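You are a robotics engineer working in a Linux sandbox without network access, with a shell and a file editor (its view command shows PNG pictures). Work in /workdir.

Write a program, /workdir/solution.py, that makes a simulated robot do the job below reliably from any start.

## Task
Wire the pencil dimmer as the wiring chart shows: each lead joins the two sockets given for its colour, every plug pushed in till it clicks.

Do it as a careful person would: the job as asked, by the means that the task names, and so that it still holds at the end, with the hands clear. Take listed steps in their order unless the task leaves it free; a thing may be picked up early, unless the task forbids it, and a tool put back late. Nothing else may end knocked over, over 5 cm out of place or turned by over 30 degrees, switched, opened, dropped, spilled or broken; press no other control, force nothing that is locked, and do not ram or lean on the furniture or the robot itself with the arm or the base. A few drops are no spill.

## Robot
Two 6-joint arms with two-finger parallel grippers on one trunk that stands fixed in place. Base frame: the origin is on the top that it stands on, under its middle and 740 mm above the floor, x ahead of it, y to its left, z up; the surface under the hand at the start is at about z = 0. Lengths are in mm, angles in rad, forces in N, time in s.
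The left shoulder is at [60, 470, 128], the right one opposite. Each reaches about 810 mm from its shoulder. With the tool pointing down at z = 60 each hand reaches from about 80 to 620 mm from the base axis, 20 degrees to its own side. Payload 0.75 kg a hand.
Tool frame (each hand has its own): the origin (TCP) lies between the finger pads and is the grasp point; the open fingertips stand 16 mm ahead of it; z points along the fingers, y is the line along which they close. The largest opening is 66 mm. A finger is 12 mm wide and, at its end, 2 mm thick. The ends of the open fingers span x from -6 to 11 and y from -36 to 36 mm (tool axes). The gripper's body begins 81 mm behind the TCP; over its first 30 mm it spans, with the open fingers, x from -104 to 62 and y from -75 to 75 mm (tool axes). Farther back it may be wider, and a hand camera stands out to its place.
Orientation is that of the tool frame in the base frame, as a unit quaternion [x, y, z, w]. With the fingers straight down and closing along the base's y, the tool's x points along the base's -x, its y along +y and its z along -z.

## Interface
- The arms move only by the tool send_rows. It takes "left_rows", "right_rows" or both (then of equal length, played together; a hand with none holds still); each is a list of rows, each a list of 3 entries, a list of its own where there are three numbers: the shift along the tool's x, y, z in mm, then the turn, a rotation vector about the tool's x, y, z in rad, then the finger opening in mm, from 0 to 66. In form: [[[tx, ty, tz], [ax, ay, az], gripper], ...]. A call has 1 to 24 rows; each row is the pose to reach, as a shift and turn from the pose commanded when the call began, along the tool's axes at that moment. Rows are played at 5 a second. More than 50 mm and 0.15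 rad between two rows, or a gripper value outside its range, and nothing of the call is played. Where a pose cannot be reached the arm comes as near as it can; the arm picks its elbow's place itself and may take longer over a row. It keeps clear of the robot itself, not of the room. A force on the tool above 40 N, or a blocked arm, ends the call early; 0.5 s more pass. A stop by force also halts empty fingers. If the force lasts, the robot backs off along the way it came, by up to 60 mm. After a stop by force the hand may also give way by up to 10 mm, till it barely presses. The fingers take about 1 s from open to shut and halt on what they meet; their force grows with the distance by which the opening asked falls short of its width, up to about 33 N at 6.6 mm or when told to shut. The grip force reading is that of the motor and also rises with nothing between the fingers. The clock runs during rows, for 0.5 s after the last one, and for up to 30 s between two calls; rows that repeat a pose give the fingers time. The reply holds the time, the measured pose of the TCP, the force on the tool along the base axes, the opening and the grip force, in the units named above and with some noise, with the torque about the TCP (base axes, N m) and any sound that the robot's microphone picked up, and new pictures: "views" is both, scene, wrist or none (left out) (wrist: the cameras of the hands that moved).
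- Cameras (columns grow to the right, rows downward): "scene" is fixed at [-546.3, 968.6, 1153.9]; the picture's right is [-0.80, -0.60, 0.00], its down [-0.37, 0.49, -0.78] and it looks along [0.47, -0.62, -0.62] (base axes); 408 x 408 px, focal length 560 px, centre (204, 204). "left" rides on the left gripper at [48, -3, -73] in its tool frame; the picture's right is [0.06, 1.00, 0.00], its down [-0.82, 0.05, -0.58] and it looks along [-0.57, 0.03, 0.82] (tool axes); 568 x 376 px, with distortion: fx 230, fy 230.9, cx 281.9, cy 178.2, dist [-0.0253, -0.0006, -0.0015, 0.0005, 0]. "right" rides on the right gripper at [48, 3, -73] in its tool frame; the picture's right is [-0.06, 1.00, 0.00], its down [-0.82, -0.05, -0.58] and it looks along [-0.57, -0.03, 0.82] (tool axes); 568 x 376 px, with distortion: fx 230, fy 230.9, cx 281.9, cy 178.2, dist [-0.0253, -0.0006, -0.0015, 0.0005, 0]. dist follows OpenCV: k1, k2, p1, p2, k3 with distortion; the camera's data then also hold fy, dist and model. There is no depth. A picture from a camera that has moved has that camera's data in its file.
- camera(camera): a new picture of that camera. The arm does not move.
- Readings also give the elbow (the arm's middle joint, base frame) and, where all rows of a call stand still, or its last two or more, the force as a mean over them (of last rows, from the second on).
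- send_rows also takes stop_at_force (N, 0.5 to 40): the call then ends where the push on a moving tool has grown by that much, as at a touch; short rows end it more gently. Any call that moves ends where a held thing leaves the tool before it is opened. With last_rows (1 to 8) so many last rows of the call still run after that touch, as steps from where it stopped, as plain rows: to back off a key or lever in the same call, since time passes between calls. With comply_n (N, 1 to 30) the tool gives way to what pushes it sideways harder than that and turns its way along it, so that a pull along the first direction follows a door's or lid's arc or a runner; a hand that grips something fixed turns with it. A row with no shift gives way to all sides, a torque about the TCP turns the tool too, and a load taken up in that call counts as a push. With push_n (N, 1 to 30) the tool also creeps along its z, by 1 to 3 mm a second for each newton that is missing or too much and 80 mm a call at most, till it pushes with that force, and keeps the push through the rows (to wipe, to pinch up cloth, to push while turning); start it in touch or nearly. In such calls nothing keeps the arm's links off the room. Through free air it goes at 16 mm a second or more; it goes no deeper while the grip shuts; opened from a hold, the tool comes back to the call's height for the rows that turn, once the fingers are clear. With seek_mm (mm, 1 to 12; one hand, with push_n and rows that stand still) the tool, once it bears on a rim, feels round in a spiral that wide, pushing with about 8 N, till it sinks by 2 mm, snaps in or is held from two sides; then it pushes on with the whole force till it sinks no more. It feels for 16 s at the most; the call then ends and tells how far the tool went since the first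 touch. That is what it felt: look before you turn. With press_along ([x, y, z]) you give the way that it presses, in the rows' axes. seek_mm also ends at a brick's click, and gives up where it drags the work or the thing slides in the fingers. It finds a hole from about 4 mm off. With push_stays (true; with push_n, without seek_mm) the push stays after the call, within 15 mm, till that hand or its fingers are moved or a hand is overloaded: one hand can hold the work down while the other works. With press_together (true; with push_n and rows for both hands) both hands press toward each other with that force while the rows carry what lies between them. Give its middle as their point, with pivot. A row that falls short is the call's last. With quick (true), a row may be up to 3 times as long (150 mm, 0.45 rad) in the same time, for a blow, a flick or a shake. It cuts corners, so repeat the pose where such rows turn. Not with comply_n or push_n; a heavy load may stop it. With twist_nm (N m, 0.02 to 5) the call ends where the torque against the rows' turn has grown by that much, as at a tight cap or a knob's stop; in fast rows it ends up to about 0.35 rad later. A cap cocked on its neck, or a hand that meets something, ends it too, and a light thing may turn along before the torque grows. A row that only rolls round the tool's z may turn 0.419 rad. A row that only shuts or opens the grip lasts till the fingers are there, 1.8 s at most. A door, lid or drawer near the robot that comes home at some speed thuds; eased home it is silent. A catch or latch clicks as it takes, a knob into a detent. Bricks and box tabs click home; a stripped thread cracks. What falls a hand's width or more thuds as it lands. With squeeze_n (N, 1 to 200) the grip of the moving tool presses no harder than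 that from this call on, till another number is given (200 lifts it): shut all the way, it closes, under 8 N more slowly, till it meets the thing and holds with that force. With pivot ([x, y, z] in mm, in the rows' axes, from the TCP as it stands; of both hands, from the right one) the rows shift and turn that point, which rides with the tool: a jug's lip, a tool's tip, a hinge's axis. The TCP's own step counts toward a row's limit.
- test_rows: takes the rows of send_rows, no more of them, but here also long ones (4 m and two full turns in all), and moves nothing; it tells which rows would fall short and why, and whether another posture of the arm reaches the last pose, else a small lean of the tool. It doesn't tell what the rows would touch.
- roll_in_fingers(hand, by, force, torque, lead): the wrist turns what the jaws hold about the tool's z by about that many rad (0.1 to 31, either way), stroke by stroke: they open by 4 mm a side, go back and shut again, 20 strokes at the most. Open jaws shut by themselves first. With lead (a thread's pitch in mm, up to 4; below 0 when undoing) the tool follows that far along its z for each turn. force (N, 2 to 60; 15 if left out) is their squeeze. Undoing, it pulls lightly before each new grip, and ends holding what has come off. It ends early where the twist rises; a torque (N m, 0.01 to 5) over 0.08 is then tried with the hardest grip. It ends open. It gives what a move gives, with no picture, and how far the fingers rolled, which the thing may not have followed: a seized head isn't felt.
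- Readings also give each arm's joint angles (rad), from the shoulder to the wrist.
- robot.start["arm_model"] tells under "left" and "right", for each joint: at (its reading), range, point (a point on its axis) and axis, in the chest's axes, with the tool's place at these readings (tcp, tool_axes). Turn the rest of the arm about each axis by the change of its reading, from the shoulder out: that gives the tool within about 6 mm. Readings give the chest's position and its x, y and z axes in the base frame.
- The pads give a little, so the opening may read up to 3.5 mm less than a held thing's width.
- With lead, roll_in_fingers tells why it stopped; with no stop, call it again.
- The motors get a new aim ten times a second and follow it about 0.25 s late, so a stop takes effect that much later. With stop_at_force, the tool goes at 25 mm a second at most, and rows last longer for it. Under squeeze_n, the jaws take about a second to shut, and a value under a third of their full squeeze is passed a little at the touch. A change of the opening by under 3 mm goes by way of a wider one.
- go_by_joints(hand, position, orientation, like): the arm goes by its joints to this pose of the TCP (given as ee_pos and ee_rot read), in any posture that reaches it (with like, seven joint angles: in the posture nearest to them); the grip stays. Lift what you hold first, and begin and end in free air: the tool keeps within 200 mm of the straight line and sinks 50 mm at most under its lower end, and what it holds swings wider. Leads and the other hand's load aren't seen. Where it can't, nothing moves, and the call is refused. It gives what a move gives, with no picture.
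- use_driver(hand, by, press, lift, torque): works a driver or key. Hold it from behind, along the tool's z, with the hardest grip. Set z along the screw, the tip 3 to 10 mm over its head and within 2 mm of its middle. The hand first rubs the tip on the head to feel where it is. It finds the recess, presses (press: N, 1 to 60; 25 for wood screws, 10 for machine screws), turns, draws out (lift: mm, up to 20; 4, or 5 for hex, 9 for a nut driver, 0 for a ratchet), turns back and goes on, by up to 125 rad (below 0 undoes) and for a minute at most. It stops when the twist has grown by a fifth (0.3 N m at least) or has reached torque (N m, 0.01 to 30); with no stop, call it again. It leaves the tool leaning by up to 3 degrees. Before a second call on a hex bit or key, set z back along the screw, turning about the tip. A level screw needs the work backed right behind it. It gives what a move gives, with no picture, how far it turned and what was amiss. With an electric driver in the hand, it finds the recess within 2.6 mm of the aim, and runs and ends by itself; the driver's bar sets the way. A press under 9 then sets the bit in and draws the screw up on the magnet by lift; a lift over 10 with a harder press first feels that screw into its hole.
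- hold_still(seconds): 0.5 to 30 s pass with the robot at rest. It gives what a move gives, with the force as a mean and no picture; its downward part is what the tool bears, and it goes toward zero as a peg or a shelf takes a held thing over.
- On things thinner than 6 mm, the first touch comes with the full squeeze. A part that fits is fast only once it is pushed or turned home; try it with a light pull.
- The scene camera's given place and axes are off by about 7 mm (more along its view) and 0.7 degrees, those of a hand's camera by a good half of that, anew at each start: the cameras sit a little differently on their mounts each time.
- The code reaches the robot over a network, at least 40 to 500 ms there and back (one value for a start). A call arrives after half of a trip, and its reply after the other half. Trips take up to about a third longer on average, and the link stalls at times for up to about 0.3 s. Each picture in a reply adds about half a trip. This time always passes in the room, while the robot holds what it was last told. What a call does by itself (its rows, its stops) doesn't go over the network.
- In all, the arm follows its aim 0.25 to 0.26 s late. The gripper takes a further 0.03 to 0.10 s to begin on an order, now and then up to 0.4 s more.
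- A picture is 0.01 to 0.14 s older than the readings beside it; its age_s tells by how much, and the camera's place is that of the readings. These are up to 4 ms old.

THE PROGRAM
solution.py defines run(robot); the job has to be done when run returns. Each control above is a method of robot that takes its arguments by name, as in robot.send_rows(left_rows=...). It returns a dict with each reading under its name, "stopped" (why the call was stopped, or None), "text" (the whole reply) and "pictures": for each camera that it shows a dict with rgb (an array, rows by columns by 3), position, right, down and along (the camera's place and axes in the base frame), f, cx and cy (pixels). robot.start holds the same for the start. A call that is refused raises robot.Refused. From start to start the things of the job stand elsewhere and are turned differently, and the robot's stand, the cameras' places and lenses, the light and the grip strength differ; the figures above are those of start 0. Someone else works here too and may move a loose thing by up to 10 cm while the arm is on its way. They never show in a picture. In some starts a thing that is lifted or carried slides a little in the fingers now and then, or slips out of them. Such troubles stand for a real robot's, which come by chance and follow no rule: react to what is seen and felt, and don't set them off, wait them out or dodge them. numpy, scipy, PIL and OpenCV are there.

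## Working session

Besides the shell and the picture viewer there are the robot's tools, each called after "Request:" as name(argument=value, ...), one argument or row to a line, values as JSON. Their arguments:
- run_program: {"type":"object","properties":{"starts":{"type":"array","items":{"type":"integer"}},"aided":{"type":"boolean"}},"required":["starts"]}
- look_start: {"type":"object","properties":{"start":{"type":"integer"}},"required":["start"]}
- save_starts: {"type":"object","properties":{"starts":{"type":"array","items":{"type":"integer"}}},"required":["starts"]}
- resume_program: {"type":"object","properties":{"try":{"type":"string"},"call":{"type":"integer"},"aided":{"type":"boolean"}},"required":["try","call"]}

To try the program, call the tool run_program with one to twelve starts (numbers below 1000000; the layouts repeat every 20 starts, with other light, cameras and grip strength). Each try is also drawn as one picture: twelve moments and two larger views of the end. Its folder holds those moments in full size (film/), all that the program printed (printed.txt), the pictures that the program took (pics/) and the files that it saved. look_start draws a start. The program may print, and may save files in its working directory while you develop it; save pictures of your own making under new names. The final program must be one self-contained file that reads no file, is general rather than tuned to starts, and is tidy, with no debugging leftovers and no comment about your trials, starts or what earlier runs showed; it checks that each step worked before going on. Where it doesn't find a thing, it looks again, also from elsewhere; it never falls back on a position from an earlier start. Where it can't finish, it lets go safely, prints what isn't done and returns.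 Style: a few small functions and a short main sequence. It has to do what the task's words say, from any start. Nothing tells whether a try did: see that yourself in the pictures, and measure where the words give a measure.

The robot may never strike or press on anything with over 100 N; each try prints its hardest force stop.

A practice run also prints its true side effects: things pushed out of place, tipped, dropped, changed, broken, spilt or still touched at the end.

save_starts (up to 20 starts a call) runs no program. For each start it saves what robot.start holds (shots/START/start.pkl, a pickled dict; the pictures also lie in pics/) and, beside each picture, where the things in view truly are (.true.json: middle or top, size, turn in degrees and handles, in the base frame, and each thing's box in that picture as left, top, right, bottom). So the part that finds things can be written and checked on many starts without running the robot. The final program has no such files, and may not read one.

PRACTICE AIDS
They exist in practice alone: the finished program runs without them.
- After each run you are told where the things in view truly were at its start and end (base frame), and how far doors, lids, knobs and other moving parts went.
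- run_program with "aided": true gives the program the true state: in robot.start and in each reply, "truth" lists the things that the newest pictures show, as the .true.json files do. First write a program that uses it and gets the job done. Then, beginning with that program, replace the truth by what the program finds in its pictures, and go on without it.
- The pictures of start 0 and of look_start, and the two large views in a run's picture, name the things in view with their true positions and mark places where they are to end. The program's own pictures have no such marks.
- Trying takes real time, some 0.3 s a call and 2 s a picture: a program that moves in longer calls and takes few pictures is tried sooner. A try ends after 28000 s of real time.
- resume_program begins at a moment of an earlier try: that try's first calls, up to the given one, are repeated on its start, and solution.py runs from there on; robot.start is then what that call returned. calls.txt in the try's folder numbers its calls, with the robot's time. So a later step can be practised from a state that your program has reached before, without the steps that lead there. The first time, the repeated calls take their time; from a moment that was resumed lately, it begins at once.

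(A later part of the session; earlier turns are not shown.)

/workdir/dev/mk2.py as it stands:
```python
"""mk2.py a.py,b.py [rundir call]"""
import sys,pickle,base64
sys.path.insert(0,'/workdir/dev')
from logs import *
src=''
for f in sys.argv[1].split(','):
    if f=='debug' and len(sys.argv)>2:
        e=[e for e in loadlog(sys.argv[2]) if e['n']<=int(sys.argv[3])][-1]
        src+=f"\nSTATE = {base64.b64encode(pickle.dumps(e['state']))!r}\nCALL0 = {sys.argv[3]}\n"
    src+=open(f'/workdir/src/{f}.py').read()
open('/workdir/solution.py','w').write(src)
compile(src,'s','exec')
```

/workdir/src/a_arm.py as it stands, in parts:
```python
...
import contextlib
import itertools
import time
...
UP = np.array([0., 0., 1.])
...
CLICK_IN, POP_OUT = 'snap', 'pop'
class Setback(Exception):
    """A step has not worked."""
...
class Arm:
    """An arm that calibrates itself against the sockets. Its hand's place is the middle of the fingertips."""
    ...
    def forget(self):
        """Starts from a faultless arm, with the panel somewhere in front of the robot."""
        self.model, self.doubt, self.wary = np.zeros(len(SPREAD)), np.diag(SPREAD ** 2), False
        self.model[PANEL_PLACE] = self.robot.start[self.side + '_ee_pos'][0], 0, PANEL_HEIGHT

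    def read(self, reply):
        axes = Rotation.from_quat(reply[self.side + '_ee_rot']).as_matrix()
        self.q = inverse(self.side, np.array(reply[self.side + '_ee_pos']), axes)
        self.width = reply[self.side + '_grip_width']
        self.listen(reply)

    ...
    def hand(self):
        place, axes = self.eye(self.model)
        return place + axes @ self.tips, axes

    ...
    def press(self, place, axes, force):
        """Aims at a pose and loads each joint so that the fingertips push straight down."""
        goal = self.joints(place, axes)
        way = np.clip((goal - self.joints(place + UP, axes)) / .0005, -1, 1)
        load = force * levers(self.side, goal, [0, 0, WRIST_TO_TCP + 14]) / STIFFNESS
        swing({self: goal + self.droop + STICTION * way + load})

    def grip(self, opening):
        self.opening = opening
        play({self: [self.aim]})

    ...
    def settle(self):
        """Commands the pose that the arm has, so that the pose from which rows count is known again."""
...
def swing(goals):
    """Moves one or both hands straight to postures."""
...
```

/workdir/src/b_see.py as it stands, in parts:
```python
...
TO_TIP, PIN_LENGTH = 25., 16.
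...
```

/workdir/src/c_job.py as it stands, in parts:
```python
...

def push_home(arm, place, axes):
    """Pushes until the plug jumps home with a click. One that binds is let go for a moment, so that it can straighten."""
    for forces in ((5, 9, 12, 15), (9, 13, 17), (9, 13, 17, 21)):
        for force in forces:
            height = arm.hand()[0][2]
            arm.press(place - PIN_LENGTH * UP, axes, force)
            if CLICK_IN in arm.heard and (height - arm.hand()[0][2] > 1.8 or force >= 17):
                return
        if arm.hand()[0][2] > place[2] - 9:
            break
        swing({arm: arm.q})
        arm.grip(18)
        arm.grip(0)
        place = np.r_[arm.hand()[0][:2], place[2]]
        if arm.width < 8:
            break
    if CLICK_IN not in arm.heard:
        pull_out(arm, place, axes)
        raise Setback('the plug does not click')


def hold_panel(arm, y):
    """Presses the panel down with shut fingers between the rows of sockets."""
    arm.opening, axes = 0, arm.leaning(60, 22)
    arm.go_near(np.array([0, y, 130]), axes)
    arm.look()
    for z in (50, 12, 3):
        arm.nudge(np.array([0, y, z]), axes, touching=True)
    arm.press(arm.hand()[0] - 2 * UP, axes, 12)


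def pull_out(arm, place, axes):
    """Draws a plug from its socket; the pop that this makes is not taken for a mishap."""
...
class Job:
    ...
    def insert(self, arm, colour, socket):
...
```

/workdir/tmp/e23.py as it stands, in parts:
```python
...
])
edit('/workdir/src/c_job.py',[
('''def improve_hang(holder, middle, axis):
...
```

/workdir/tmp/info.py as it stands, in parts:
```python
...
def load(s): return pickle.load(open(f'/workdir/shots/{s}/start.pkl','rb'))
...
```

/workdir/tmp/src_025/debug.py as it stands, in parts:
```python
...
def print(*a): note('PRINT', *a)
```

View /workdir/runs/026_start317/film.png

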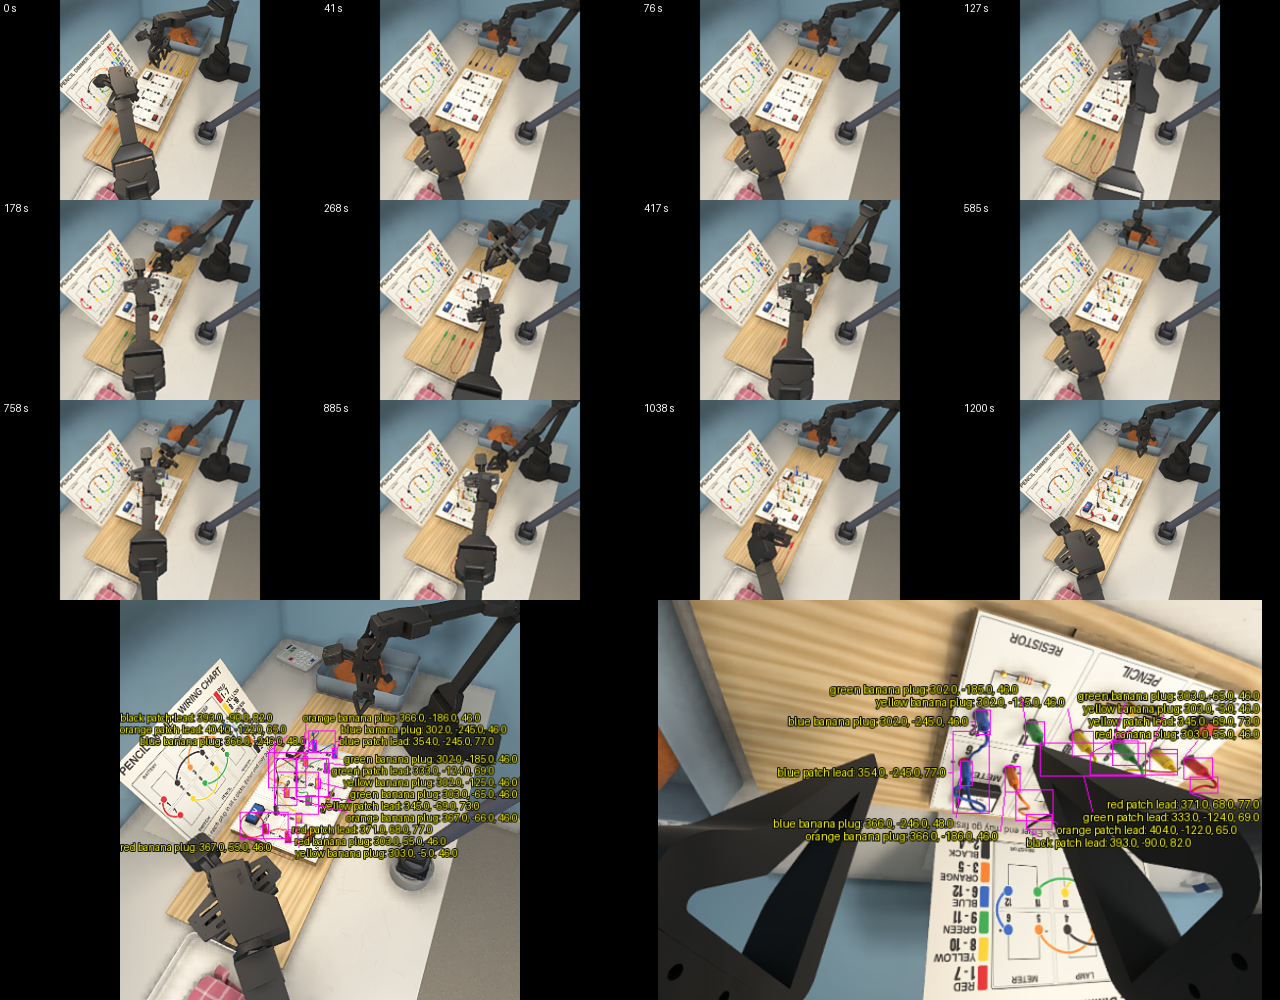

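```bash
cd /workdir && ls runs/026_start317/pics | wc -l; ls runs/026_start317/pics | tail -5; awk '$2>560 && $2<1060 {printf "%s:%s:%s ", $1,$2,substr($4,1,1)}' runs/026_start317/calls.txt; echo; cat src/debug.py
```

```text
374
916_left.png
918_left.json
918_left.png
920_left.json
920_left.png
390:560.1:s 391:561.2:s 392:562.3:s 393:563.5:s 394:566.2:s 395:568.5:s 396:584.8:s 397:586.1:s 398:586.7:c 399:590.5:s 400:591.1:c 401:595.4:s 402:596.7:s 403:597.2:c 404:598.4:s 405:599.3:s 406:600.1:s 407:601.0:s 408:602.3:s 409:603.2:s 410:604.9:s 411:608.0:s 412:611.1:s 413:613.7:s 414:616.2:s 415:616.7:c 416:619.4:s 417:620.0:c 418:623.2:s 419:623.7:c 420:627.5:s 421:628.1:c 422:631.2:s 423:631.8:c 424:633.5:s 425:634.3:s 426:635.2:s 427:636.1:s 428:637.6:s 429:639.1:s 430:641.5:s 431:642.4:s 432:643.0:c 433:644.0:s 434:644.6:c 435:645.6:s 436:646.1:c 437:647.6:s 438:648.5:s 439:649.3:s 440:650.2:s 441:651.1:s 442:652.0:s 443:652.9:s 444:653.9:s 445:654.8:s 446:656.1:s 447:656.7:c 448:657.7:s 449:658.3:c 450:659.3:s 451:659.9:c 452:661.3:s 453:662.2:s 454:663.1:s 455:664.1:s 456:665.2:s 457:666.1:s 458:667.0:s 459:668.1:s 460:669.0:s 461:670.3:s 462:670.8:c 463:671.8:s 464:672.4:c 465:673.5:s 466:674.0:c 467:675.3:s 468:676.2:s 469:677.1:s 470:678.0:s 471:678.9:s 472:679.8:s 473:680.8:s 474:681.7:s 475:682.5:s 476:683.8:s 477:684.4:c 478:685.4:s 479:686.0:c 480:687.2:s 481:687.8:c 482:689.1:s 483:690.0:s 484:690.9:s 485:691.9:s 486:692.7:s 487:693.6:s 488:694.5:s 489:695.4:s 490:696.3:s 491:697.4:s 492:698.6:s 493:699.9:s 494:702.2:s 495:704.1:s 496:706.4:s 497:707.0:c 498:709.8:s 499:710.4:c 500:714.2:s 501:714.8:c 502:717.4:s 503:718.0:c 504:719.3:s 505:720.2:s 506:721.2:s 507:722.4:s 508:724.6:s 509:725.7:s 510:729.2:s 511:730.1:s 512:730.7:c 513:731.7:s 514:732.4:c 515:733.5:s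 516:734.1:c 517:735.4:s 518:736.3:s 519:737.2:s 520:738.1:s 521:739.0:s 522:739.9:s 523:740.8:s 524:741.7:s 525:742.6:s 526:743.9:s 527:744.5:c 528:745.4:s 529:746.0:c 530:747.2:s 531:747.8:c 532:749.3:s 533:750.1:s 534:751.1:s 535:752.0:s 536:752.8:s 537:753.8:s 538:754.7:s 539:755.6:s 540:756.5:s 541:757.4:s 542:758.3:s 543:759.9:s 544:760.4:c 545:761.4:s 546:762.0:c 547:763.0:s 548:763.6:c 549:764.9:s 550:766.0:s 551:767.0:s 552:767.8:s 553:768.7:s 554:769.6:s 555:770.5:s 556:771.4:s 557:772.7:s 558:773.2:c 559:774.2:s 560:774.8:c 561:775.8:s 562:776.3:c 563:777.7:s 564:778.5:s 565:779.5:s 566:780.4:s 567:781.2:s 568:782.1:s 569:783.0:s 570:783.9:s 571:785.2:s 572:785.8:c 573:786.8:s 574:787.3:c 575:788.3:s 576:788.9:c 577:790.3:s 578:791.2:s 579:792.3:s 580:793.1:s 581:794.2:s 582:795.1:s 583:796.0:s 584:796.9:s 585:798.3:s 586:798.9:c 587:799.9:s 588:800.5:c 589:801.4:s 590:802.0:c 591:803.4:s 592:804.5:s 593:805.6:h 594:806.6:g 595:809.2:s 596:810.5:s 597:811.9:h 598:812.8:g 599:813.4:c 600:814.9:s 601:816.0:s 602:817.1:s 603:818.2:s 604:819.3:s 605:820.1:s 606:823.2:s 607:823.8:c 608:825.2:s 609:825.7:c 610:826.7:s 611:827.7:s 612:828.6:s 613:829.5:s 614:830.6:s 615:833.1:s 616:833.6:c 617:835.1:s 618:836.0:s 619:836.8:s 620:837.7:s 621:838.6:s 622:839.5:s 623:840.5:s 624:841.4:s 625:842.4:s 626:843.3:s 627:845.0:s 628:847.5:s 629:848.9:s 630:852.0:s 631:854.1:s 632:856.6:s 633:857.2:c 634:859.9:s 635:860.4:c 636:863.8:s 637:864.4:c 638:868.1:s 639:868.6:c 640:871.6:s 641:872.2:c 642:873.9:s 643:874.8:s 644:875.7:s 645:876.6:s 646:878.1:s 647:879.6:s 648:881.7:s 649:882.7:s 650:883.4:c 651:884.4:s 652:884.9:c 653:886.0:s 654:886.6:c 655:887.9:s 656:888.8:s 657:889.7:s 658:890.6:s 659:891.5:s 660:892.3:s 661:893.2:s 662:894.1:s 663:895.0:s 664:895.9:s 665:896.7:s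 666:897.6:s 667:898.7:s 668:899.8:s 669:900.7:s 670:901.5:s 671:902.4:s 672:903.3:s 673:904.4:s 674:905.5:s 675:906.7:s 676:908.8:s 677:910.7:s 678:913.3:s 679:913.8:c 680:916.7:s 681:917.3:c 682:921.0:s 683:921.6:c 684:923.9:s 685:924.4:c 686:925.8:s 687:926.7:s 688:927.6:s 689:929.1:s 690:930.8:s 691:931.9:s 692:935.1:s 693:936.0:s 694:936.6:c 695:937.6:s 696:938.1:c 697:939.1:s 698:939.7:c 699:941.1:s 700:942.1:s 701:943.0:s 702:943.9:s 703:944.8:s 704:945.7:s 705:946.6:s 706:947.5:s 707:948.4:s 708:949.3:s 709:950.2:s 710:951.6:s 711:952.2:c 712:953.1:s 713:953.7:c 714:954.7:s 715:955.2:c 716:956.6:s 717:957.4:s 718:958.3:s 719:959.2:s 720:960.1:s 721:961.0:s 722:961.9:s 723:962.8:s 724:963.6:s 725:964.5:s 726:965.5:s 727:966.4:s 728:967.3:s 729:968.2:s 730:969.3:s 731:970.4:s 732:971.2:s 733:972.2:s 734:973.1:s 735:974.0:s 736:975.2:s 737:976.5:s 738:977.8:s 739:980.9:s 740:983.6:s 741:985.3:s 742:985.9:c 743:987.3:s 744:987.9:c 745:989.6:s 746:990.1:c 747:991.8:s 748:992.4:c 749:994.0:s 750:994.6:c 751:996.0:s 752:996.6:c 753:998.8:s 754:1000.4:s 755:1000.9:c 756:1002.3:s 757:1002.8:c 758:1004.4:s 759:1005.0:c 760:1006.5:s 761:1007.1:c 762:1008.8:s 763:1009.4:c 764:1010.8:s 765:1011.3:c 766:1012.9:s 767:1027.7:s 768:1029.0:s 769:1029.5:c 770:1033.4:s 771:1034.0:c 772:1038.0:s 773:1039.3:s 774:1039.9:c 775:1041.0:s 776:1041.9:s 777:1042.8:s 778:1043.7:s 779:1044.7:s 780:1045.6:s 781:1047.3:s 782:1050.4:s 783:1053.5:s 784:1055.3:s 785:1058.1:s 786:1058.9:c 


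# ================= development only
import pickle, base64, sys, time, traceback
np.set_printoptions(precision=1, suppress=True, linewidth=200)
cv2.setNumThreads(1)
ARMS, LAST, NCALL = {}, {}, [0]
def note(*a):
    with open('notes.txt', 'a') as f: f.write(' '.join(str(x) for x in a) + '\n')
def caller():
    f, out = sys._getframe(2), []
    while f and f.f_code.co_name != 'run':
        if f.f_code.co_name not in ('play', 'swing', '<lambda>', '<listcomp>', '_look', 'call', 'w', '_play'): out.append(f.f_code.co_name)
        f = f.f_back
    return '.'.join(out[::-1][-3:])
def snapshot(r, **kw):
    r = dict(r); r.pop('arm_model', None)
    r['pictures'] = {c: {**p, 'rgb': cv2.imencode('.png', p['rgb'])[1]} for c, p in r.get('pictures', {}).items()}
    st = {s: {k: (tuple(v) if isinstance(v, tuple) else v) for k, v in a.__dict__.items() if k not in ('robot', 'other')} for s, a in ARMS.items()}
    with open('log.pkl', 'ab') as f: pickle.dump(dict(n=NCALL[0], r=r, state=st, **kw), f)
class Spy:
    def __init__(s, robot): s.robot, s.start, s.Refused = robot, robot.start, robot.Refused
    def __getattr__(s, name):
        def call(**kw):
            NCALL[0] += 1
            try: r = LAST['r'] = getattr(s.robot, name)(**kw)
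            except s.Refused as e: note(NCALL[0], 'REFUSED', name, e); raise
            if name == 'send_rows': LAST['rows'] = r
            return r
        return call
_play0, _look0, _init0 = play, Arm.look, Arm.__init__
def play(paths, **kw):
    LAST['rows'] = None
    try: _play0(paths, **kw)
    finally:
        if LAST['rows']: _play(paths, LAST['rows'])
def _play(paths, r):
    tag = caller()
    extra = [l for l in r['text'].split('\n') if not l.startswith(('time_s', 'left_', 'right_', 'chest', 'left joints', 'right joints', 'stops so far'))]
    for a in paths:
        note(NCALL[0], tag, a.side[0].upper(), r['time_s'], a.hand()[0], 'lag', np.round((a.aim - a.q) * 1000).astype(int), 'F', np.round(r.get(a.side + '_mean force', r[a.side + '_force'])).astype(int), 'w', a.width, *extra)
    snapshot(r, tag=tag)
def _look(a, *k, **kw):
    before = a.hand()[0]; v = _look0(a, *k, **kw); tag = caller()
    note(NCALL[0], tag, 'LOOK', a.side[0].upper(), 'moved', a.hand()[0] - before)
    v.n, v.truth = NCALL[0], LAST['r'].get('truth')
    snapshot(LAST['r'], tag=tag, side=a.side)
    return v
def _init(a, robot, side, seated):
    if STATE: a.__dict__.update(pickle.loads(base64.b64decode(STATE))[side]); a.robot = robot
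    else: _init0(a, robot, side, seated)
    ARMS[side] = a
Arm.look, Arm.__init__ = _look, _init
if 'STATE' not in globals(): STATE = None
else:
    NCALL[0] = CALL0
    Arm.calibrate = lambda a: None
_run0 = run
def run(robot):
    t = time.process_time()
    try: _run0(Spy(robot))
    except Exception: note(traceback.format_exc()); print('EXC', traceback.format_exc()[-60:])
    note('cpu', time.process_time() - t)
def panel_of(truth):
    nom = {'red': (-98, 1), 'green': (0, 1), 'orange': (98, 1), 'yellow': (-98, -1), 'blue': (0, -1), 'black': (98, -1)}
    a, b = [], []
    for c, (x, s) in nom.items():
        P = [t['centre'] for t in truth if t['name'] == c + ' banana plug']
        if len(P) == 2: a.append(x + 241.4j * s); b.append(np.mean(P, 0) @ [1, 1j, 0])
    a, b = np.array(a), np.array(b); k = np.vdot(a - a.mean(), b - b.mean()); k /= abs(k); o = b.mean() - k * a.mean()
    return np.array([o.real, o.imag, 36]), rotation([0, 0, np.angle(k)])
def true_plugs(truth, colour, panel):
    lead = [t for t in truth if t['name'] == colour + ' patch lead']
    out = []
    for t in truth:
        if t['name'] == colour + ' banana plug':
            c = np.array(t['centre']); ax = -UP
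            if lead:
                k = np.array(lead[0]['corners']); d = abs(np.linalg.norm(k - c, axis=1) - 27)
                if d.min() < 3: ax = unit(c - k[d.argmin()])
            out.append(((c - panel[0]) @ panel[1], ax @ panel[1], t['tilt']))
    return out
if 'Job' in globals():
    _find0, _jinit0, _step0, _rec0, _chart0 = find_plug, Job.__init__, Job.step, Job.recover, read_chart
    PANEL, NREC = [None], [0]
    def find_plug(views, colour, *a):
        p, ax, s = _find0(views, colour, *a); o = ''
        for v in views[::-1]:
            T = true_plugs(v.truth, colour, PANEL[0]) if v.truth and PANEL[0] else []
            if T:
                ce, ta, tl = min(T, key=lambda x: np.linalg.norm(x[0] - p)); sd = unit(np.cross(ta, ce - views[-1].place)); B = np.array([np.cross(sd, ta), sd, ta])
                o = f'err {B @ (p - ce)} ang {np.degrees(B @ ax)[:2]}'
                if np.linalg.norm(p - ce) < 20: break
        note('  FIND', [v.n for v in views][-3:], colour, '%.2f' % s, p, (ax * 100).round().astype(int), o)
        with open('finds.pkl', 'ab') as f: pickle.dump(dict(tag=caller(), views=[v.n for v in views], colour=colour, args=a, out=(p, ax, s), panel=PANEL[0]), f)
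        return p, ax, s
    def read_chart(v):
        w = _chart0(v); note('CHART', w); return w
    def _jinit(j, robot):
        _jinit0(j, robot)
        if STATE: j.seated = j.arms[1].seated = j.arms[0].seated
        elif 'truth' in robot.start: PANEL[0] = panel_of(robot.start['truth'])
    def _step(j, colour, sockets):
        note('STEP', colour, sorted(j.seated), [(round(grip_angle(a.held[1])), a.held[0]) if isinstance(a.held, tuple) else a.held for a in j.arms])
        for a in j.arms:
            if isinstance(a.held, str): a.held = BY_WIRE if a.held == BY_WIRE else ASKEW
        try: _step0(j, colour, sockets)
        except Setback as e:
            note('SETBACK', e); NREC[0] += 1
            if NREC[0] > MAXREC: raise RuntimeError('too many')
            raise
    Job.__init__, Job.step = _jinit, _step
    MAXREC = 14
def print(*a): note('PRINT', *a)
```

```bash
cd /workdir && ls runs/026_start317/pics/*.png | sed 's/.*\///; s/.png//' | awk -F_ '$1>440 && $1<800 {printf "%s ", $0}'; cat runs/026_start317/pics/920_left.json | head -c 600; cat dev/s2.sh; cat dev/n.sh
```

```text
442_right 444_right 447_right 460_left 462_left 464_left 466_left 468_left 477_right 479_right 481_right 493_right 495_right 497_right 508_right 510_right 512_right 524_right 526_right 528_right 544_right 546_right 548_right 550_right 560_right 562_right 564_right 575_right 577_right 579_right 593_right 595_right 597_right 607_right 609_right 611_right 621_right 623_right 625_right 636_right 638_right 640_right 649_right 657_right 659_right 666_left 684_left 686_left 688_left 690_left 692_left 701_right 703_right 706_right 731_right 733_right 735_right 737_right 747_right 749_right 751_right 764_right 766_right 768_right 796_left 798_left {"position": [324.3, 133.3, 107.8], "right":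 [0.8954, 0.4376, -0.0829], "down": [0.103, -0.0223, 0.9944], "along": [0.4333, -0.8989, -0.065], "f": 230.0, "cx": 281.9, "cy": 178.2, "fy": 230.9, "dist": [-0.0253, -0.0006, -0.0015, 0.0005, 0], "model": "radial", "age_s": 0.075}python3 /workdir/dev/sum.py $1 | sed 's/ SNAP/!/g; s/the plug has shifted in the fingers/shift/g; s/no plug can be gripped there/nogrip/g; s/no plug hangs there/nohang/g; s/the fingers have missed the/missed/g; s/the pin does not find the hole/nohole/g; s/the plug does not click/noclick/g;s/stopped in row[^*]*/FORCE/g; s/a pose is out of reach/reach/g' | grep -E '^0|\*\*|PRINT' | sed -E 's/( 1?\.[0-9]{2})+//g; s/\*\*/*/g' | cut -c1-700
#!/bin/bash
# n.sh RUN START FROM TO
awk -v a=$3 -v b=$4 '$1 ~ /^[0-9]+$/ {n=$1+0} n>=a && n<=b' /workdir/runs/$(printf %03d $1)_start$2/notes.txt | sed -E 's/^([0-9]+) [a-z_]+\./\1 /; s/_step\.//' | tr -s ' ' | cut -c1-${5:-170}
```

```bash
cd /workdir && python3 - <<'E'
import cv2,numpy as np
ns=[481,497,512,528,564,579,597,611,625,640,706,737,751,768]
import glob
ims=[]
for n in ns+[796,798]:
    f=glob.glob(f'runs/026_start317/pics/{n}_*.png')[0]
    im=cv2.imread(f)[40:280,162:402]
    im=cv2.resize(im,None,fx=1.5,fy=1.5,interpolation=cv2.INTER_CUBIC)
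    cv2.putText(im,str(n),(5,20),0,.7,(0,255,0),2); ims.append(im)
cv2.imwrite('tmp/v.png',np.vstack([np.hstack(ims[i:i+4]) for i in range(0,16,4)]))
E
```

```text
(no output)
```

View /workdir/tmp/v.png

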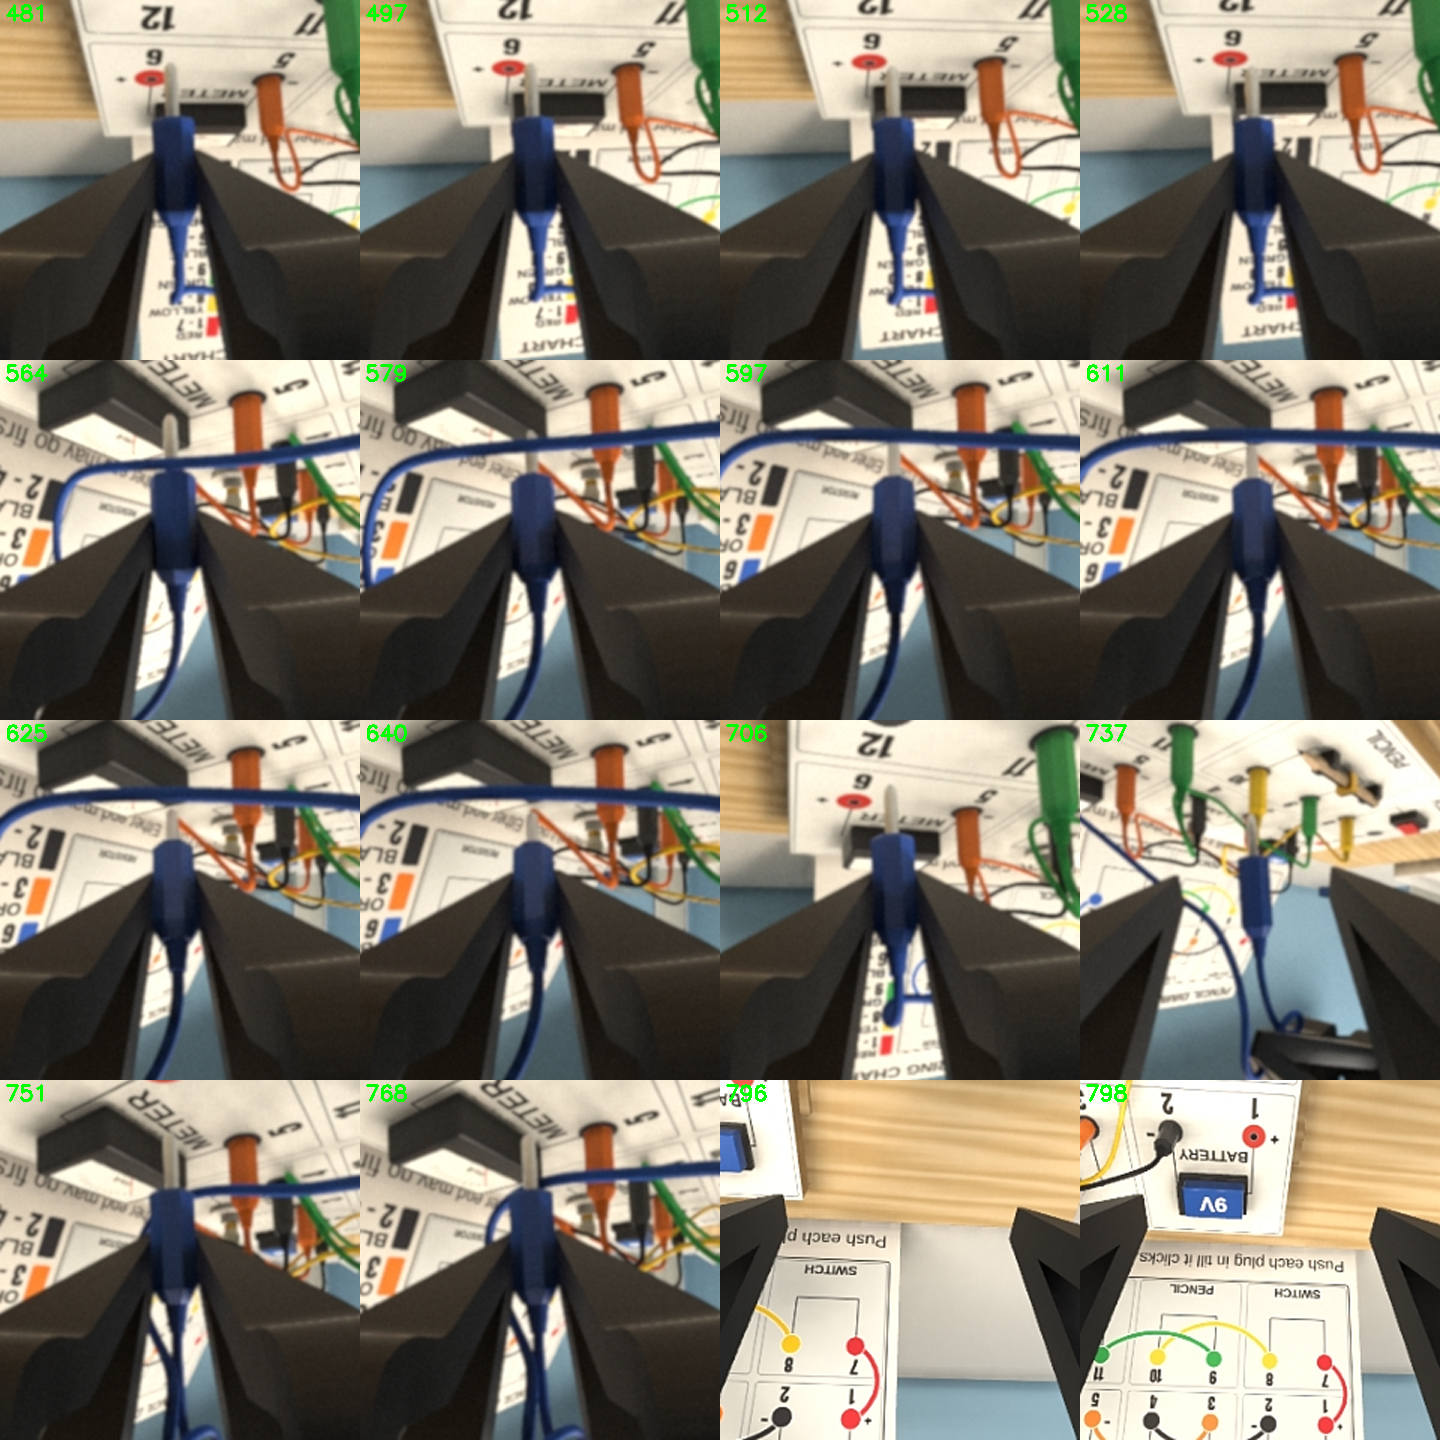

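```bash
cd /workdir && cat > src/x4.py <<'E'

def run(robot):
    np.set_printoptions(precision=2, suppress=True, linewidth=200)
    extra = lambda r: [l for l in r['text'].split('\n') if not l.startswith(('time_s', 'left_', 'right_', 'chest', 'left joints', 'right joints', 'stops so far'))]
    print('start', extra(robot.start), robot.start['right_force'], robot.start['right_grip_width'])
    class R:
        Refused = robot.Refused
        def __getattr__(s, n): return getattr(robot, n)
    r = R(); r.start = dict(robot.start)
    r.start['pictures'] = {s: robot.camera(camera=s)['pictures'][s] for s in ('left', 'right')}
    L, a = Arm(r, 'left', {}), Arm(r, 'right', {}); a.other, L.other = L, a
    a.forget()
    def show(tag):
        t = robot.camera(camera='right')['truth']
        print(tag, a.hand()[0], a.width, sorted(a.heard), [(x['centre'], x['tilt']) for x in t if x['name'] == 'blue banana plug' and x['centre'][0] > 340]); a.heard.clear()
    show('pressed')
    a.settle(); show('settled')
    a.grip(28); show('open')
    a.grip(0); show('shut')
    place, axes = a.hand()
    for f in (5, 9, 13, 17, 21):
        a.press(place - 3 * UP, axes, f); show(f)
    swing({a: a.q}); a.grip(28); show('open')
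    a.grip(0); show('shut')
    place, axes = a.hand()
    for f in (0, 3, 6, 9, 12, 15):
        a.press(place + 3 * UP, axes, -f); show(-f)
E
python3 dev/mk2.py a_arm,b_see,x4
```

```text
(no output)
```

Request:
resume_program(
  try="026_start317",
  call=734,
  aided=true,
)

```text
start 317: the program ran to its end; ended at 995 s after 37 calls; force stops 0; side effects: blue patch b is still touched; picture: runs/027_start317/film.png
truly, at the start (base frame, mm): red patch lead middle [237.0, 240.0, 15.0]; red banana plug middle [216.0, 146.0, 18.0], turned 178.0 degrees; red banana plug middle [258.0, 146.0, 18.0], turned 178.0 degrees; yellow patch lead middle [237.0, -430.0, 15.0]; yellow banana plug middle [216.0, -336.0, 18.0], turned 178.0 degrees; yellow banana plug middle [258.0, -336.0, 18.0], turned 178.0 degrees; green patch lead middle [335.0, 240.0, 15.0]; green banana plug middle [314.0, 146.0, 18.0], turned 178.0 degrees; green banana plug middle [356.0, 146.0, 18.0], turned 178.0 degrees; blue patch lead middle [335.0, -430.0, 15.0]; blue banana plug middle [314.0, -336.0, 18.0], turned 178.0 degrees; blue banana plug middle [356.0, -336.0, 18.0], turned 178.0 degrees; orange patch lead middle [433.0, 240.0, 15.0]; orange banana plug middle [412.0, 146.0, 18.0], turned 178.0 degrees; orange banana plug middle [454.0, 146.0, 18.0], turned 178.0 degrees; black patch lead middle [433.0, -430.0, 15.0]
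truly, at the end (base frame, mm): yellow patch lead middle [345.0, -69.0, 73.0]; yellow banana plug middle [303.0, -5.0, 46.0], turned 148.0 degrees; yellow banana plug middle [302.0, -125.0, 46.0], turned 0.0 degrees; green patch lead middle [333.0, -124.0, 69.0]; green banana plug middle [303.0, -65.0, 46.0], turned 180.0 degrees; green banana plug middle [302.0, -186.0, 46.0], turned -13.0 degrees; blue patch lead middle [353.0, -245.0, 77.0]; blue banana plug middle [302.0, -246.0, 46.0], turned 21.0 degrees; blue banana plug middle [366.0, -246.0, 46.0], turned 101.0 degrees; orange patch lead middle [404.0, -122.0, 65.0]; orange banana plug middle [367.0, -66.0, 46.0], turned 150.0 degrees; orange banana plug middle [366.0, -186.0, 46.0], turned -14.0 degrees; black patch lead middle [393.0, -90.0, 82.0]; black banana plug middle [366.0, -126.0, 46.0], turned 29.0 degrees; black banana plug middle [367.0, -6.0, 47.0], turned 172.0 degrees; dimmer panel middle [334.0, -96.0, 38.0], turned -90.0 degrees
start [] [5.4, 2.9, 18.4] 11.0
pressed [   5.27 -232.62    9.3 ] 11.0 [] [([366.0, -246.0, 47.0], 2)]
settled [   5.18 -232.63    9.  ] 11.0 [] [([366.0, -247.0, 47.0], 3)]
open [   5.29 -232.84    8.79] 27.7 [] [([366.0, -246.0, 47.0], 2)]
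shut [   4.95 -232.83    8.59] 11.0 [] [([366.0, -246.0, 47.0], 1)]
5 [   4.84 -232.84    8.59] 11.0 [] [([366.0, -246.0, 47.0], 2)]
9 [   4.89 -233.1     7.4 ] 11.0 [] [([366.0, -246.0, 46.0], 2)]
13 [   4.91 -232.99    7.32] 11.0 [] [([366.0, -246.0, 46.0], 2)]
17 [   4.92 -233.      7.32] 11.0 [] [([366.0, -246.0, 46.0], 2)]
21 [   4.82 -232.88    7.24] 11.0 [] [([366.0, -246.0, 46.0], 2)]
open [   4.76 -233.      7.03] 27.7 [] [([366.0, -246.0, 46.0], 1)]
shut [   4.24 -233.51    6.42] 11.0 [] [([366.0, -246.0, 46.0], 1)]
0 [   4.33 -233.62    6.31] 11.0 [] [([366.0, -246.0, 46.0], 1)]
-3 [   4.26 -233.71    6.38] 11.0 [] [([366.0, -246.0, 46.0], 2)]
-6 [   4.24 -233.81    6.27] 11.0 [] [([366.0, -246.0, 46.0], 1)]
-9 [   4.17 -233.69    6.4 ] 11.0 [] [([366.0, -246.0, 46.0], 1)]
-12 [   4.13 -233.8     6.38] 11.0 [] [([366.0, -246.0, 46.0], 1)]
-15 [   4.23 -233.81    6.47] 11.0 [] [([366.0, -246.0, 46.0], 1)]
```

```bash
cd /workdir && cp tmp/final_v1.py solution.py; cat dev/logs.py | head -30; ls runs | sed 's/_start.*//' | uniq -c | tr '\n' ' '; grep -n push_home runs/025_start203/notes.txt | head -12 | cut -c1-200
```

```text
import sys,pickle,cv2,numpy as np,glob,types
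def rundir(run):
    a,_,b=str(run).partition(':')
    return glob.glob(f'/workdir/runs/{int(a):03d}_start{b or "*"}')[0]
def loadlog(run):
    out=[]
    with open(rundir(run)+'/log.pkl','rb') as f:
        while True:
            try: out.append(pickle.load(f))
            except EOFError: return out
def module(files):
    m=types.ModuleType('m'); exec(compile(''.join(open(f'/workdir/src/{f}.py').read() for f in files.split(',')),'m','exec'),m.__dict__); return m
def arm_of(e,m,side=None):
    a=m.Arm.__new__(m.Arm); a.__dict__.update(pickle.loads(pickle.dumps(e['state'][side or e['side']]))); return a
def pic_of(e):
    p=dict(e['r']['pictures'][e['side']]); p['rgb']=cv2.imdecode(p['rgb'],1); return p
def view_of(e,m):
    a=arm_of(e,m); v=a.view(pic_of(e),a.model); v.n=e['n']; v.free=a.past_fingers(v); return v
def grid(ims,cols,out='/workdir/tmp/v.png'):
    h=max(i.shape[0] for i in ims);w=max(i.shape[1] for i in ims)
    ims=[cv2.copyMakeBorder(i,0,h-i.shape[0],0,w-i.shape[1],0) for i in ims]
    while len(ims)%cols: ims.append(np.zeros_like(ims[0]))
    cv2.imwrite(out,np.vstack([np.hstack(ims[i:i+cols]) for i in range(0,len(ims),cols)])[...,::-1])
if __name__=='__main__':
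    L=loadlog(sys.argv[1]); cols=int(sys.argv[2]); sc=float(sys.argv[3]); tags=sys.argv[4:]
    ims=[]
    for e in L:
        def hit(t):
            if '-' in t: a,b=map(int,t.split('-')); return a<=e['n']<=b
            return t==str(e['n']) or (not t.isdigit() and t in e['tag'])
      1 002       1 003       3 004       1 005       1 006       1 007       1 008       1 009       4 010       1 011       1 012       4 013       6 014       6 015      12 016       8 017       6 018      12 019       1 020       1 021       6 022       6 023       4 024      12 025      12 026       1 027 111:97 insert.push_home.press L 147.6 [34.2 28.5 12.8] lag [  2  29  16 -11 -12  -3] F [-2  0 13] w 11.0 heard: snap
134:117 insert.push_home.press R 167.4 [ 35.2 -88.3  14.9] lag [  0  31  15 -11   5  16] F [ 2  2 12] w 11.0
135:118 insert.push_home.press R 168.2 [ 35.5 -88.5  13.2] lag [  1  33  18  15  -6 -11] F [ 5  1 12] w 11.0 heard: snap
136:119 insert.push_home.press R 169.1 [ 35.5 -88.5  13.2] lag [  1  38  21  24 -11 -18] F [ 4  2 18] w 11.0
137:120 insert.push_home.press R 169.9 [ 35.5 -88.6  13.3] lag [  2  44  24  38 -14 -23] F [ 4  4 20] w 11.0
138:121 step.insert.push_home R 170.7 [ 35.2 -87.9  13.2] lag [  0  -1   0  13   2 -12] F [-4  1 -2] w 11.0
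139:122 insert.push_home.grip R 171.8 [ 36.  -88.5  13. ] lag [ 4 -1  2  8  6  0] F [-4 -2 -2] w 17.9
140:123 insert.push_home.grip R 172.8 [ 36.2 -87.7  13.6] lag [  5  -1   0  35   3 -29] F [-2  1  0] w 11.0
141:124 insert.push_home.press R 173.8 [ 35.8 -88.2  13.4] lag [ -2  33  16  18 -14  -6] F [ 2 -2 13] w 11.0
142:125 insert.push_home.press R 174.6 [ 35.8 -88.4  13.4] lag [ -4  40  22  10 -20  -4] F [ 7  0 17] w 11.0
143:126 insert.push_home.press R 175.4 [ 35.8 -88.4  13.5] lag [ -2  48  27  22 -22 -16] F [ 5  2 24] w 11.0
207:177 insert.push_home.press L 256.4 [38.2 84.8 14.3] lag [ -1  31  12 -29  -3  24] F [ 1 -3 11] w 11.4 heard: snap
```

```bash
cd /workdir && cat > tmp/ph.py <<'E'
import sys,re,glob
for d in sorted(sum([glob.glob(f'/workdir/runs/{int(r):03d}_start*') for r in sys.argv[1:]],[])):
    out=[];last=None;cur=None
    for l in open(d+'/notes.txt'):
        m=re.match(r'(\d+) (\S+) ([LR]) \S+ \[\s*(\S+)\s+(\S+)\s+(\S+)\s*\] .* F \[\s*(\S+)\s+(\S+)\s+(\S+)\s*\]',l)
        if not m: continue
        tag,z=m[2],float(m[6]); s='!' if 'snap' in l else ''
        if 'push_home' in tag:
            if cur is None: cur=[]; z0=last; out.append(cur); cur.append(m[3]+lasts)
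            cur.append(('%.1f'%(last-z) if 'press' in tag else 'g')+s)
        else: cur=None
        last=z; lasts=s
    print(d[-12:],' | '.join(' '.join(c) for c in out).replace('g g g','G').replace('-0.0','0').replace('0.0','0').replace(' 0.',' .').replace('-0.','-.'))
E
python3 tmp/ph.py 25
```

```text
025_start203 L 9.3! | R 5.3 1.7! 0 -.1 G .2 0 -.1 | L 8.8! | R 8.1 2.5! | L 6.6 3.2! | R 8.2! | L 2.3 3.9! | R 5.6! | R 6.1! | R 8.6! | L 6.9 1.3! 1.0 .2 G .4 0 0 | L 4.0!
025_start204 L 4.6! | R 6.7 1.5! .6 .2 G .4 -.2 .1 | L 7.8! | R 7.0 1.6! .1 0 G 0 -.1 .1 | L 7.2 4.6! | R 6.9! | L 4.2! | R 5.5! | R 7.0! | R 7.6! | L 5.3 2.2! | L 6.8 4.1!
025_start205 L 4.2 1.8! 0 .1 G 0 0 0 | R 5.1! | L 8.4! | R 5.5! | L 6.0! | R 7.6! | L 5.0! | R 5.7! | R 6.8! | R 6.6! | L 7.3! | L 3.4 3.0!
025_start206 L 6.1 4.4! | R 5.9 1.5! .8 0 G 0 .1 0 | L 4.4! | R 7.1 1.4! .3 .1 G .1 0 0 | L 2.9 3.2! | R 8.6 1.1! .4 .7 G 0 .1 0 | L 4.5 1.9! | R 6.5 2.6! | R 9.0 1.7! .2 0 G 0 0 0 | R 4.6 2.5 .8! 1.1 G .1 .1 0 | L 6.4 4.3! | L 5.6!
025_start208 L 5.4 5.0! | R 4.9 1.7! .9 .2 G .1 0 .1 | L 5.0! | R 4.7 2.3! | L 1.1 4.0! | R 5.8! | L 9.8! | R 6.7 2.2! | R 8.2 2.0! | R 7.8! | L 2.1 .8 3.3! | L 11.3 2.2!
025_start209 L 3.0 3.7! | R 3.9 2.2! | L 5.1! | R 6.0! | L 1.6 3.8! | R 5.4 .8 2.2! | L 3.7 2.6! | R 9.7! | R 7.4! | R 4.6 2.9! | L 1.5 .8 1.0 .8 G 1.6! 1.4 .1 | L 8.7 3.8!
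025_start210 L 1.9 4.0! | R 4.7 1.3 .5! .8 G .3 .5 .2 | L 7.3! | R 5.1 4.0! | L 5.7 3.8! | R 6.5 3.1! | L 9.7! | R 8.4 2.0! | R 5.3 1.4! 0 .2 G .2 .1 .1 | R 5.5! | L 5.7! | L 7.6 3.8!
025_start211 L 4.7! | R 5.5 1.1! 1.1 0 G .2 .1 .1 | L 5.1! | R 5.3 1.8! | L 6.1! | R 6.2! | L 2.3 3.9! | R 6.5 3.7! | R 5.9 .4 .8 2.1! | R 8.5 .8! .7 .1 G .2 .2 .1 | L 4.5 2.6! | L 7.5 4.4!
025_start212 L 3.7 1.9! | R 5.3! | L 8.4 2.7! | R 6.7! | L 1.9 4.0! | R 6.4 3.4! | L 5.6 1.8! 0 0 G .2 .1 .1 | R 6.1! | R 8.3! | R 7.5 .8 .7 .5 g! g g .3 .9 1.0 | L 5.5! | L 5.0!
025_start214 L 7.2 2.2! | R 2.2 3.1! | L 2.8 4.0! | R 6.2! | L 2.0 4.0! | R 3.7 3.7! | L 5.5! | R 7.5! | R 8.4! | R 10.4! | L 7.2! | L 1.6 .7 2.6!
025_start215 L 4.1! | R 7.1 2.3 .8! .5 G .7 .1 0 | L 3.2 2.0! | R 5.7! | L 5.1 1.9! | R 6.8 2.7! | L 4.8! | R 4.9 3.8! | R 6.4! | R 9.4! | L 6.6! | L 4.5!
025_start218 L 1.7 3.8! | R 2.0 .4 .8 .6 G 2.4! | L 4.8! | R 7.9! | L 6.8! | R 3.7 3.7! | L 4.5 1.9! | R 5.3! | R 8.3 1.6! .1 .1 G .1 0 0 | R 3.7 3.5! | L 1.4 3.6! | L 3.6 .5 1.2 1.4 G 2.1!
```

```bash
cd /workdir && cat > tmp/ph2.py <<'E'
import sys,re,glob,pickle,numpy as np,collections
sys.path.insert(0,'/workdir/dev')
from logs import *
res=collections.defaultdict(list)
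for d in sorted(sum([glob.glob(f'/workdir/runs/{int(r):03d}_start*') for r in sys.argv[1:]],[])):
    out=[];last=None;cur=None
    try: lines=open(d+'/notes.txt').readlines()
    except FileNotFoundError: continue
    col=None
    for l in lines:
        if l.startswith('STEP'): col=l.split()[1]
        m=re.match(r'(\d+) (\S+) ([LR]) \S+ \[\s*(\S+)\s+(\S+)\s+(\S+)\s*\] .* F \[\s*(\S+)\s+(\S+)\s+(\S+)\s*\]',l)
        if not m: continue
        tag,z=m[2],float(m[6]); s='!' if 'snap' in l else ''
        if 'push_home' in tag:
            if cur is None: cur=[]; out.append((int(m[1]),col,np.array([float(m[4]),float(m[5])]),cur)); cur.append(m[3]+lasts)
            cur.append(('%.1f'%(last-z) if 'press' in tag else 'g')+s)
        else: cur=None
        last=z; lasts=s
    L=[]
    with open(d+'/log.pkl','rb') as f:
        while True:
            try: e=pickle.load(f); L.append((e['n'],e['r'].get('truth') or []))
            except EOFError: break
    pan=[t['centre'] for n,T in L for t in T if t['name']=='dimmer panel']
    if not pan: continue
    for n,col,xy,cur in out:
        zs=[int(t['centre'][2]) for k,T in L if k>n+len(cur) for t in T if t['name']==col+' banana plug' and np.linalg.norm(np.array(t['centre'][:2])-pan[0][:2]-xy)<22]
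        if zs:
            key=tuple(k for k,_ in __import__('itertools').groupby(zs))[:4]
            res[key].append(d[-12:].split('/')[-1].replace('_start',':')+' '+' '.join(cur).replace('g g g','G').replace('-0.0','0').replace(' 0.0',' 0').replace(' 0.',' .').replace('-0.','-.'))
for k,v in res.items(): print(k,len(v),v if k!=(46,) else '')
E
python3 tmp/ph2.py 16 17 18 23 24
```

```text
(46,) 167 
(47,) 8 ['016:19 R 2.4 2.7!', '016:9 R 4.0 2.2!', '017:22 L 1.3 3.1!', '017:33 R 9.0 2.0!', '017:33 R 4.2 2.4!', '017:37 L 4.7 2.3!', '018:46 L 1.9 2.2 1.5! .4 G .1 1.1 .1', '018:51 R 5.9!']
(47, 46) 1 ['017:25 R 4.6!']
(46, 45, 46) 1 ['017:25 L 6.4!']
(46, 47, 48, 54) 1 ['017:25 R 6.8!']
(68, 163, 152, 151) 1 ['017:25 R .6 3.6 8.5 2.9 G .6 .3 .4 G -.1 .3 .5 .4 G -8.9 -5.5 -7.2']
(47, 48) 1 ['018:46 R 5.4 1.7! .2 .3 G .3 .3 .6']
(46, 47, 48, 52) 1 ['018:46 L 5.3!']
(46, 47, 48, 157) 1 ['018:51 L 5.7!']
(46, 49, 51, 52) 1 ['018:51 R 10.7!']
(46, 47, 92, 93) 2 ['018:52 L 1.9 4.3!', '018:52 L 5.7!']
(46, 47, 49, 130) 2 ['018:52 R 3.0 2.3 1.9!', '018:52 R 8.0 1.7 .8 .6! G .3 .8 .4']
(46, 48, 111, 112) 2 ['018:52 R 5.5 1.7! .1 .2 G .3 .1 .1', '018:52 R 5.5 2.0!']
(46, 47, 73) 1 ['018:52 L 3.7 3.1!']
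(46, 47, 48, 49) 1 ['018:52 R 7.9!']
```

```bash
cd /workdir && python3 - <<'E'
p='src/c_job.py'; s=open(p).read()
a=s.index('def push_home'); b=s.index('def hold_panel')
s=s[:a]+'''def push_home(arm, place, axes):
    """Pushes until the plug has clicked and sinks no more. It is let go between pushes, so that it can straighten."""
    for forces in ((5, 9, 12), (9, 13), (9, 13, 17), (9, 13, 17, 21)):
        height = arm.hand()[0][2]
        for force in forces:
            arm.press(place - PIN_LENGTH * UP, axes, force)
        if CLICK_IN in arm.heard and height - arm.hand()[0][2] < .5 or arm.hand()[0][2] > place[2] - 8:
            break
        swing({arm: arm.q})
        arm.grip(18)
        arm.grip(0)
        now, axes = arm.hand()
        place = np.r_[now[:2], place[2]]
        if arm.width < 8:
            break
    if CLICK_IN not in arm.heard:
        pull_out(arm, place, axes)
        raise Setback('the plug does not click')


'''+s[b:]
open(p,'w').write(s)
E
cat tmp/st.py | head -60; cat tmp/st3.py | head -40
```

```text
import sys; sys.path.insert(0,'/workdir/dev')
from logs import *
m=module('a_arm,b_see,c_job')
rows=[]
for d in sorted([d for a in sys.argv[1:] for d in glob.glob('/workdir/runs/'+a+'_*')]):
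    run=d.split('/')[-1].replace('_start',':')
    if run in('018:52',): continue
    L=loadlog(run)
    for i in range(1,len(L)-14):
        if L[i-1]['tag'].endswith('measure_grip') and 'touch' in L[i]['tag']:
            side=L[i-1]['side']; a=arm_of(L[i],m,side); held=a.held; prior=L[i-1]['state'][side]['held']; seq=[]
            for e in L[i:i+25]:
                b=arm_of(e,m,side); P,R=b.hand(); tip=P+R@(held[0]+25*held[1]); s=np.linalg.norm(m.SOCKETS-tip,axis=1).argmin()
                dd=np.array([np.cross(R[:,1],m.UP),R[:,1]*b.sign,m.UP])@(tip-m.SOCKETS[s])
                if seq and seq[-1][0]=='touch.press' and not e['tag'].endswith('touch.press'): ok='push_home' in e['tag']; break
                seq.append(('.'.join(e['tag'].split('.')[-2:]),dd,b.width))
            k=[t for t,_,_ in seq].index('touch.press')
            depth=lambda h:h[0]@np.array([h[1][2],0,-h[1][0]])
            rows.append(dict(run=run,n=L[i]['n'],side=side,s=s,ok=ok,pre=seq[k-2][1],con=seq[k-1][1],end=seq[-1][1],zs=[t[1][2] for t in seq[k-1:]],gf=L[i]['r'][side+'_gripper_force'],w0=seq[0][2],w1=seq[-1][2],depth=depth(held),pdepth=depth(prior),along=held[0]@held[1],ang=m.grip_angle(held[1])))
pickle.dump(rows,open('/workdir/tmp/st.pkl','wb'))
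import pickle,numpy as np,collections
R=pickle.load(open('/workdir/tmp/st.pkl','rb'))
F=[b for a,b in zip([dict(ok=True)]+R,R) if a['ok'] and not (b['run']=='019:118' and b['n']>260)]
print(len(F),sum(not r['ok'] for r in F))
for key in('pre','con'):
  for i,name in enumerate(('forth','aside')):
    x=np.array([r[key][i] for r in F]); miss=np.array([not r['ok'] for r in F]); slow=np.array([len(r['zs'])>3 for r in F])
    print(key,name,[f'{a}:{miss[m].sum()}+{(slow&~miss)[m].sum()}/{m.sum()}' for a in np.arange(-2.5,2.5,.5) for m in [(x>=a)&(x<a+.5)] if m.sum()])
```

```bash
cd /workdir && python3 dev/mk2.py a_arm,b_see,c_job,debug
```

```text
(no output)
```

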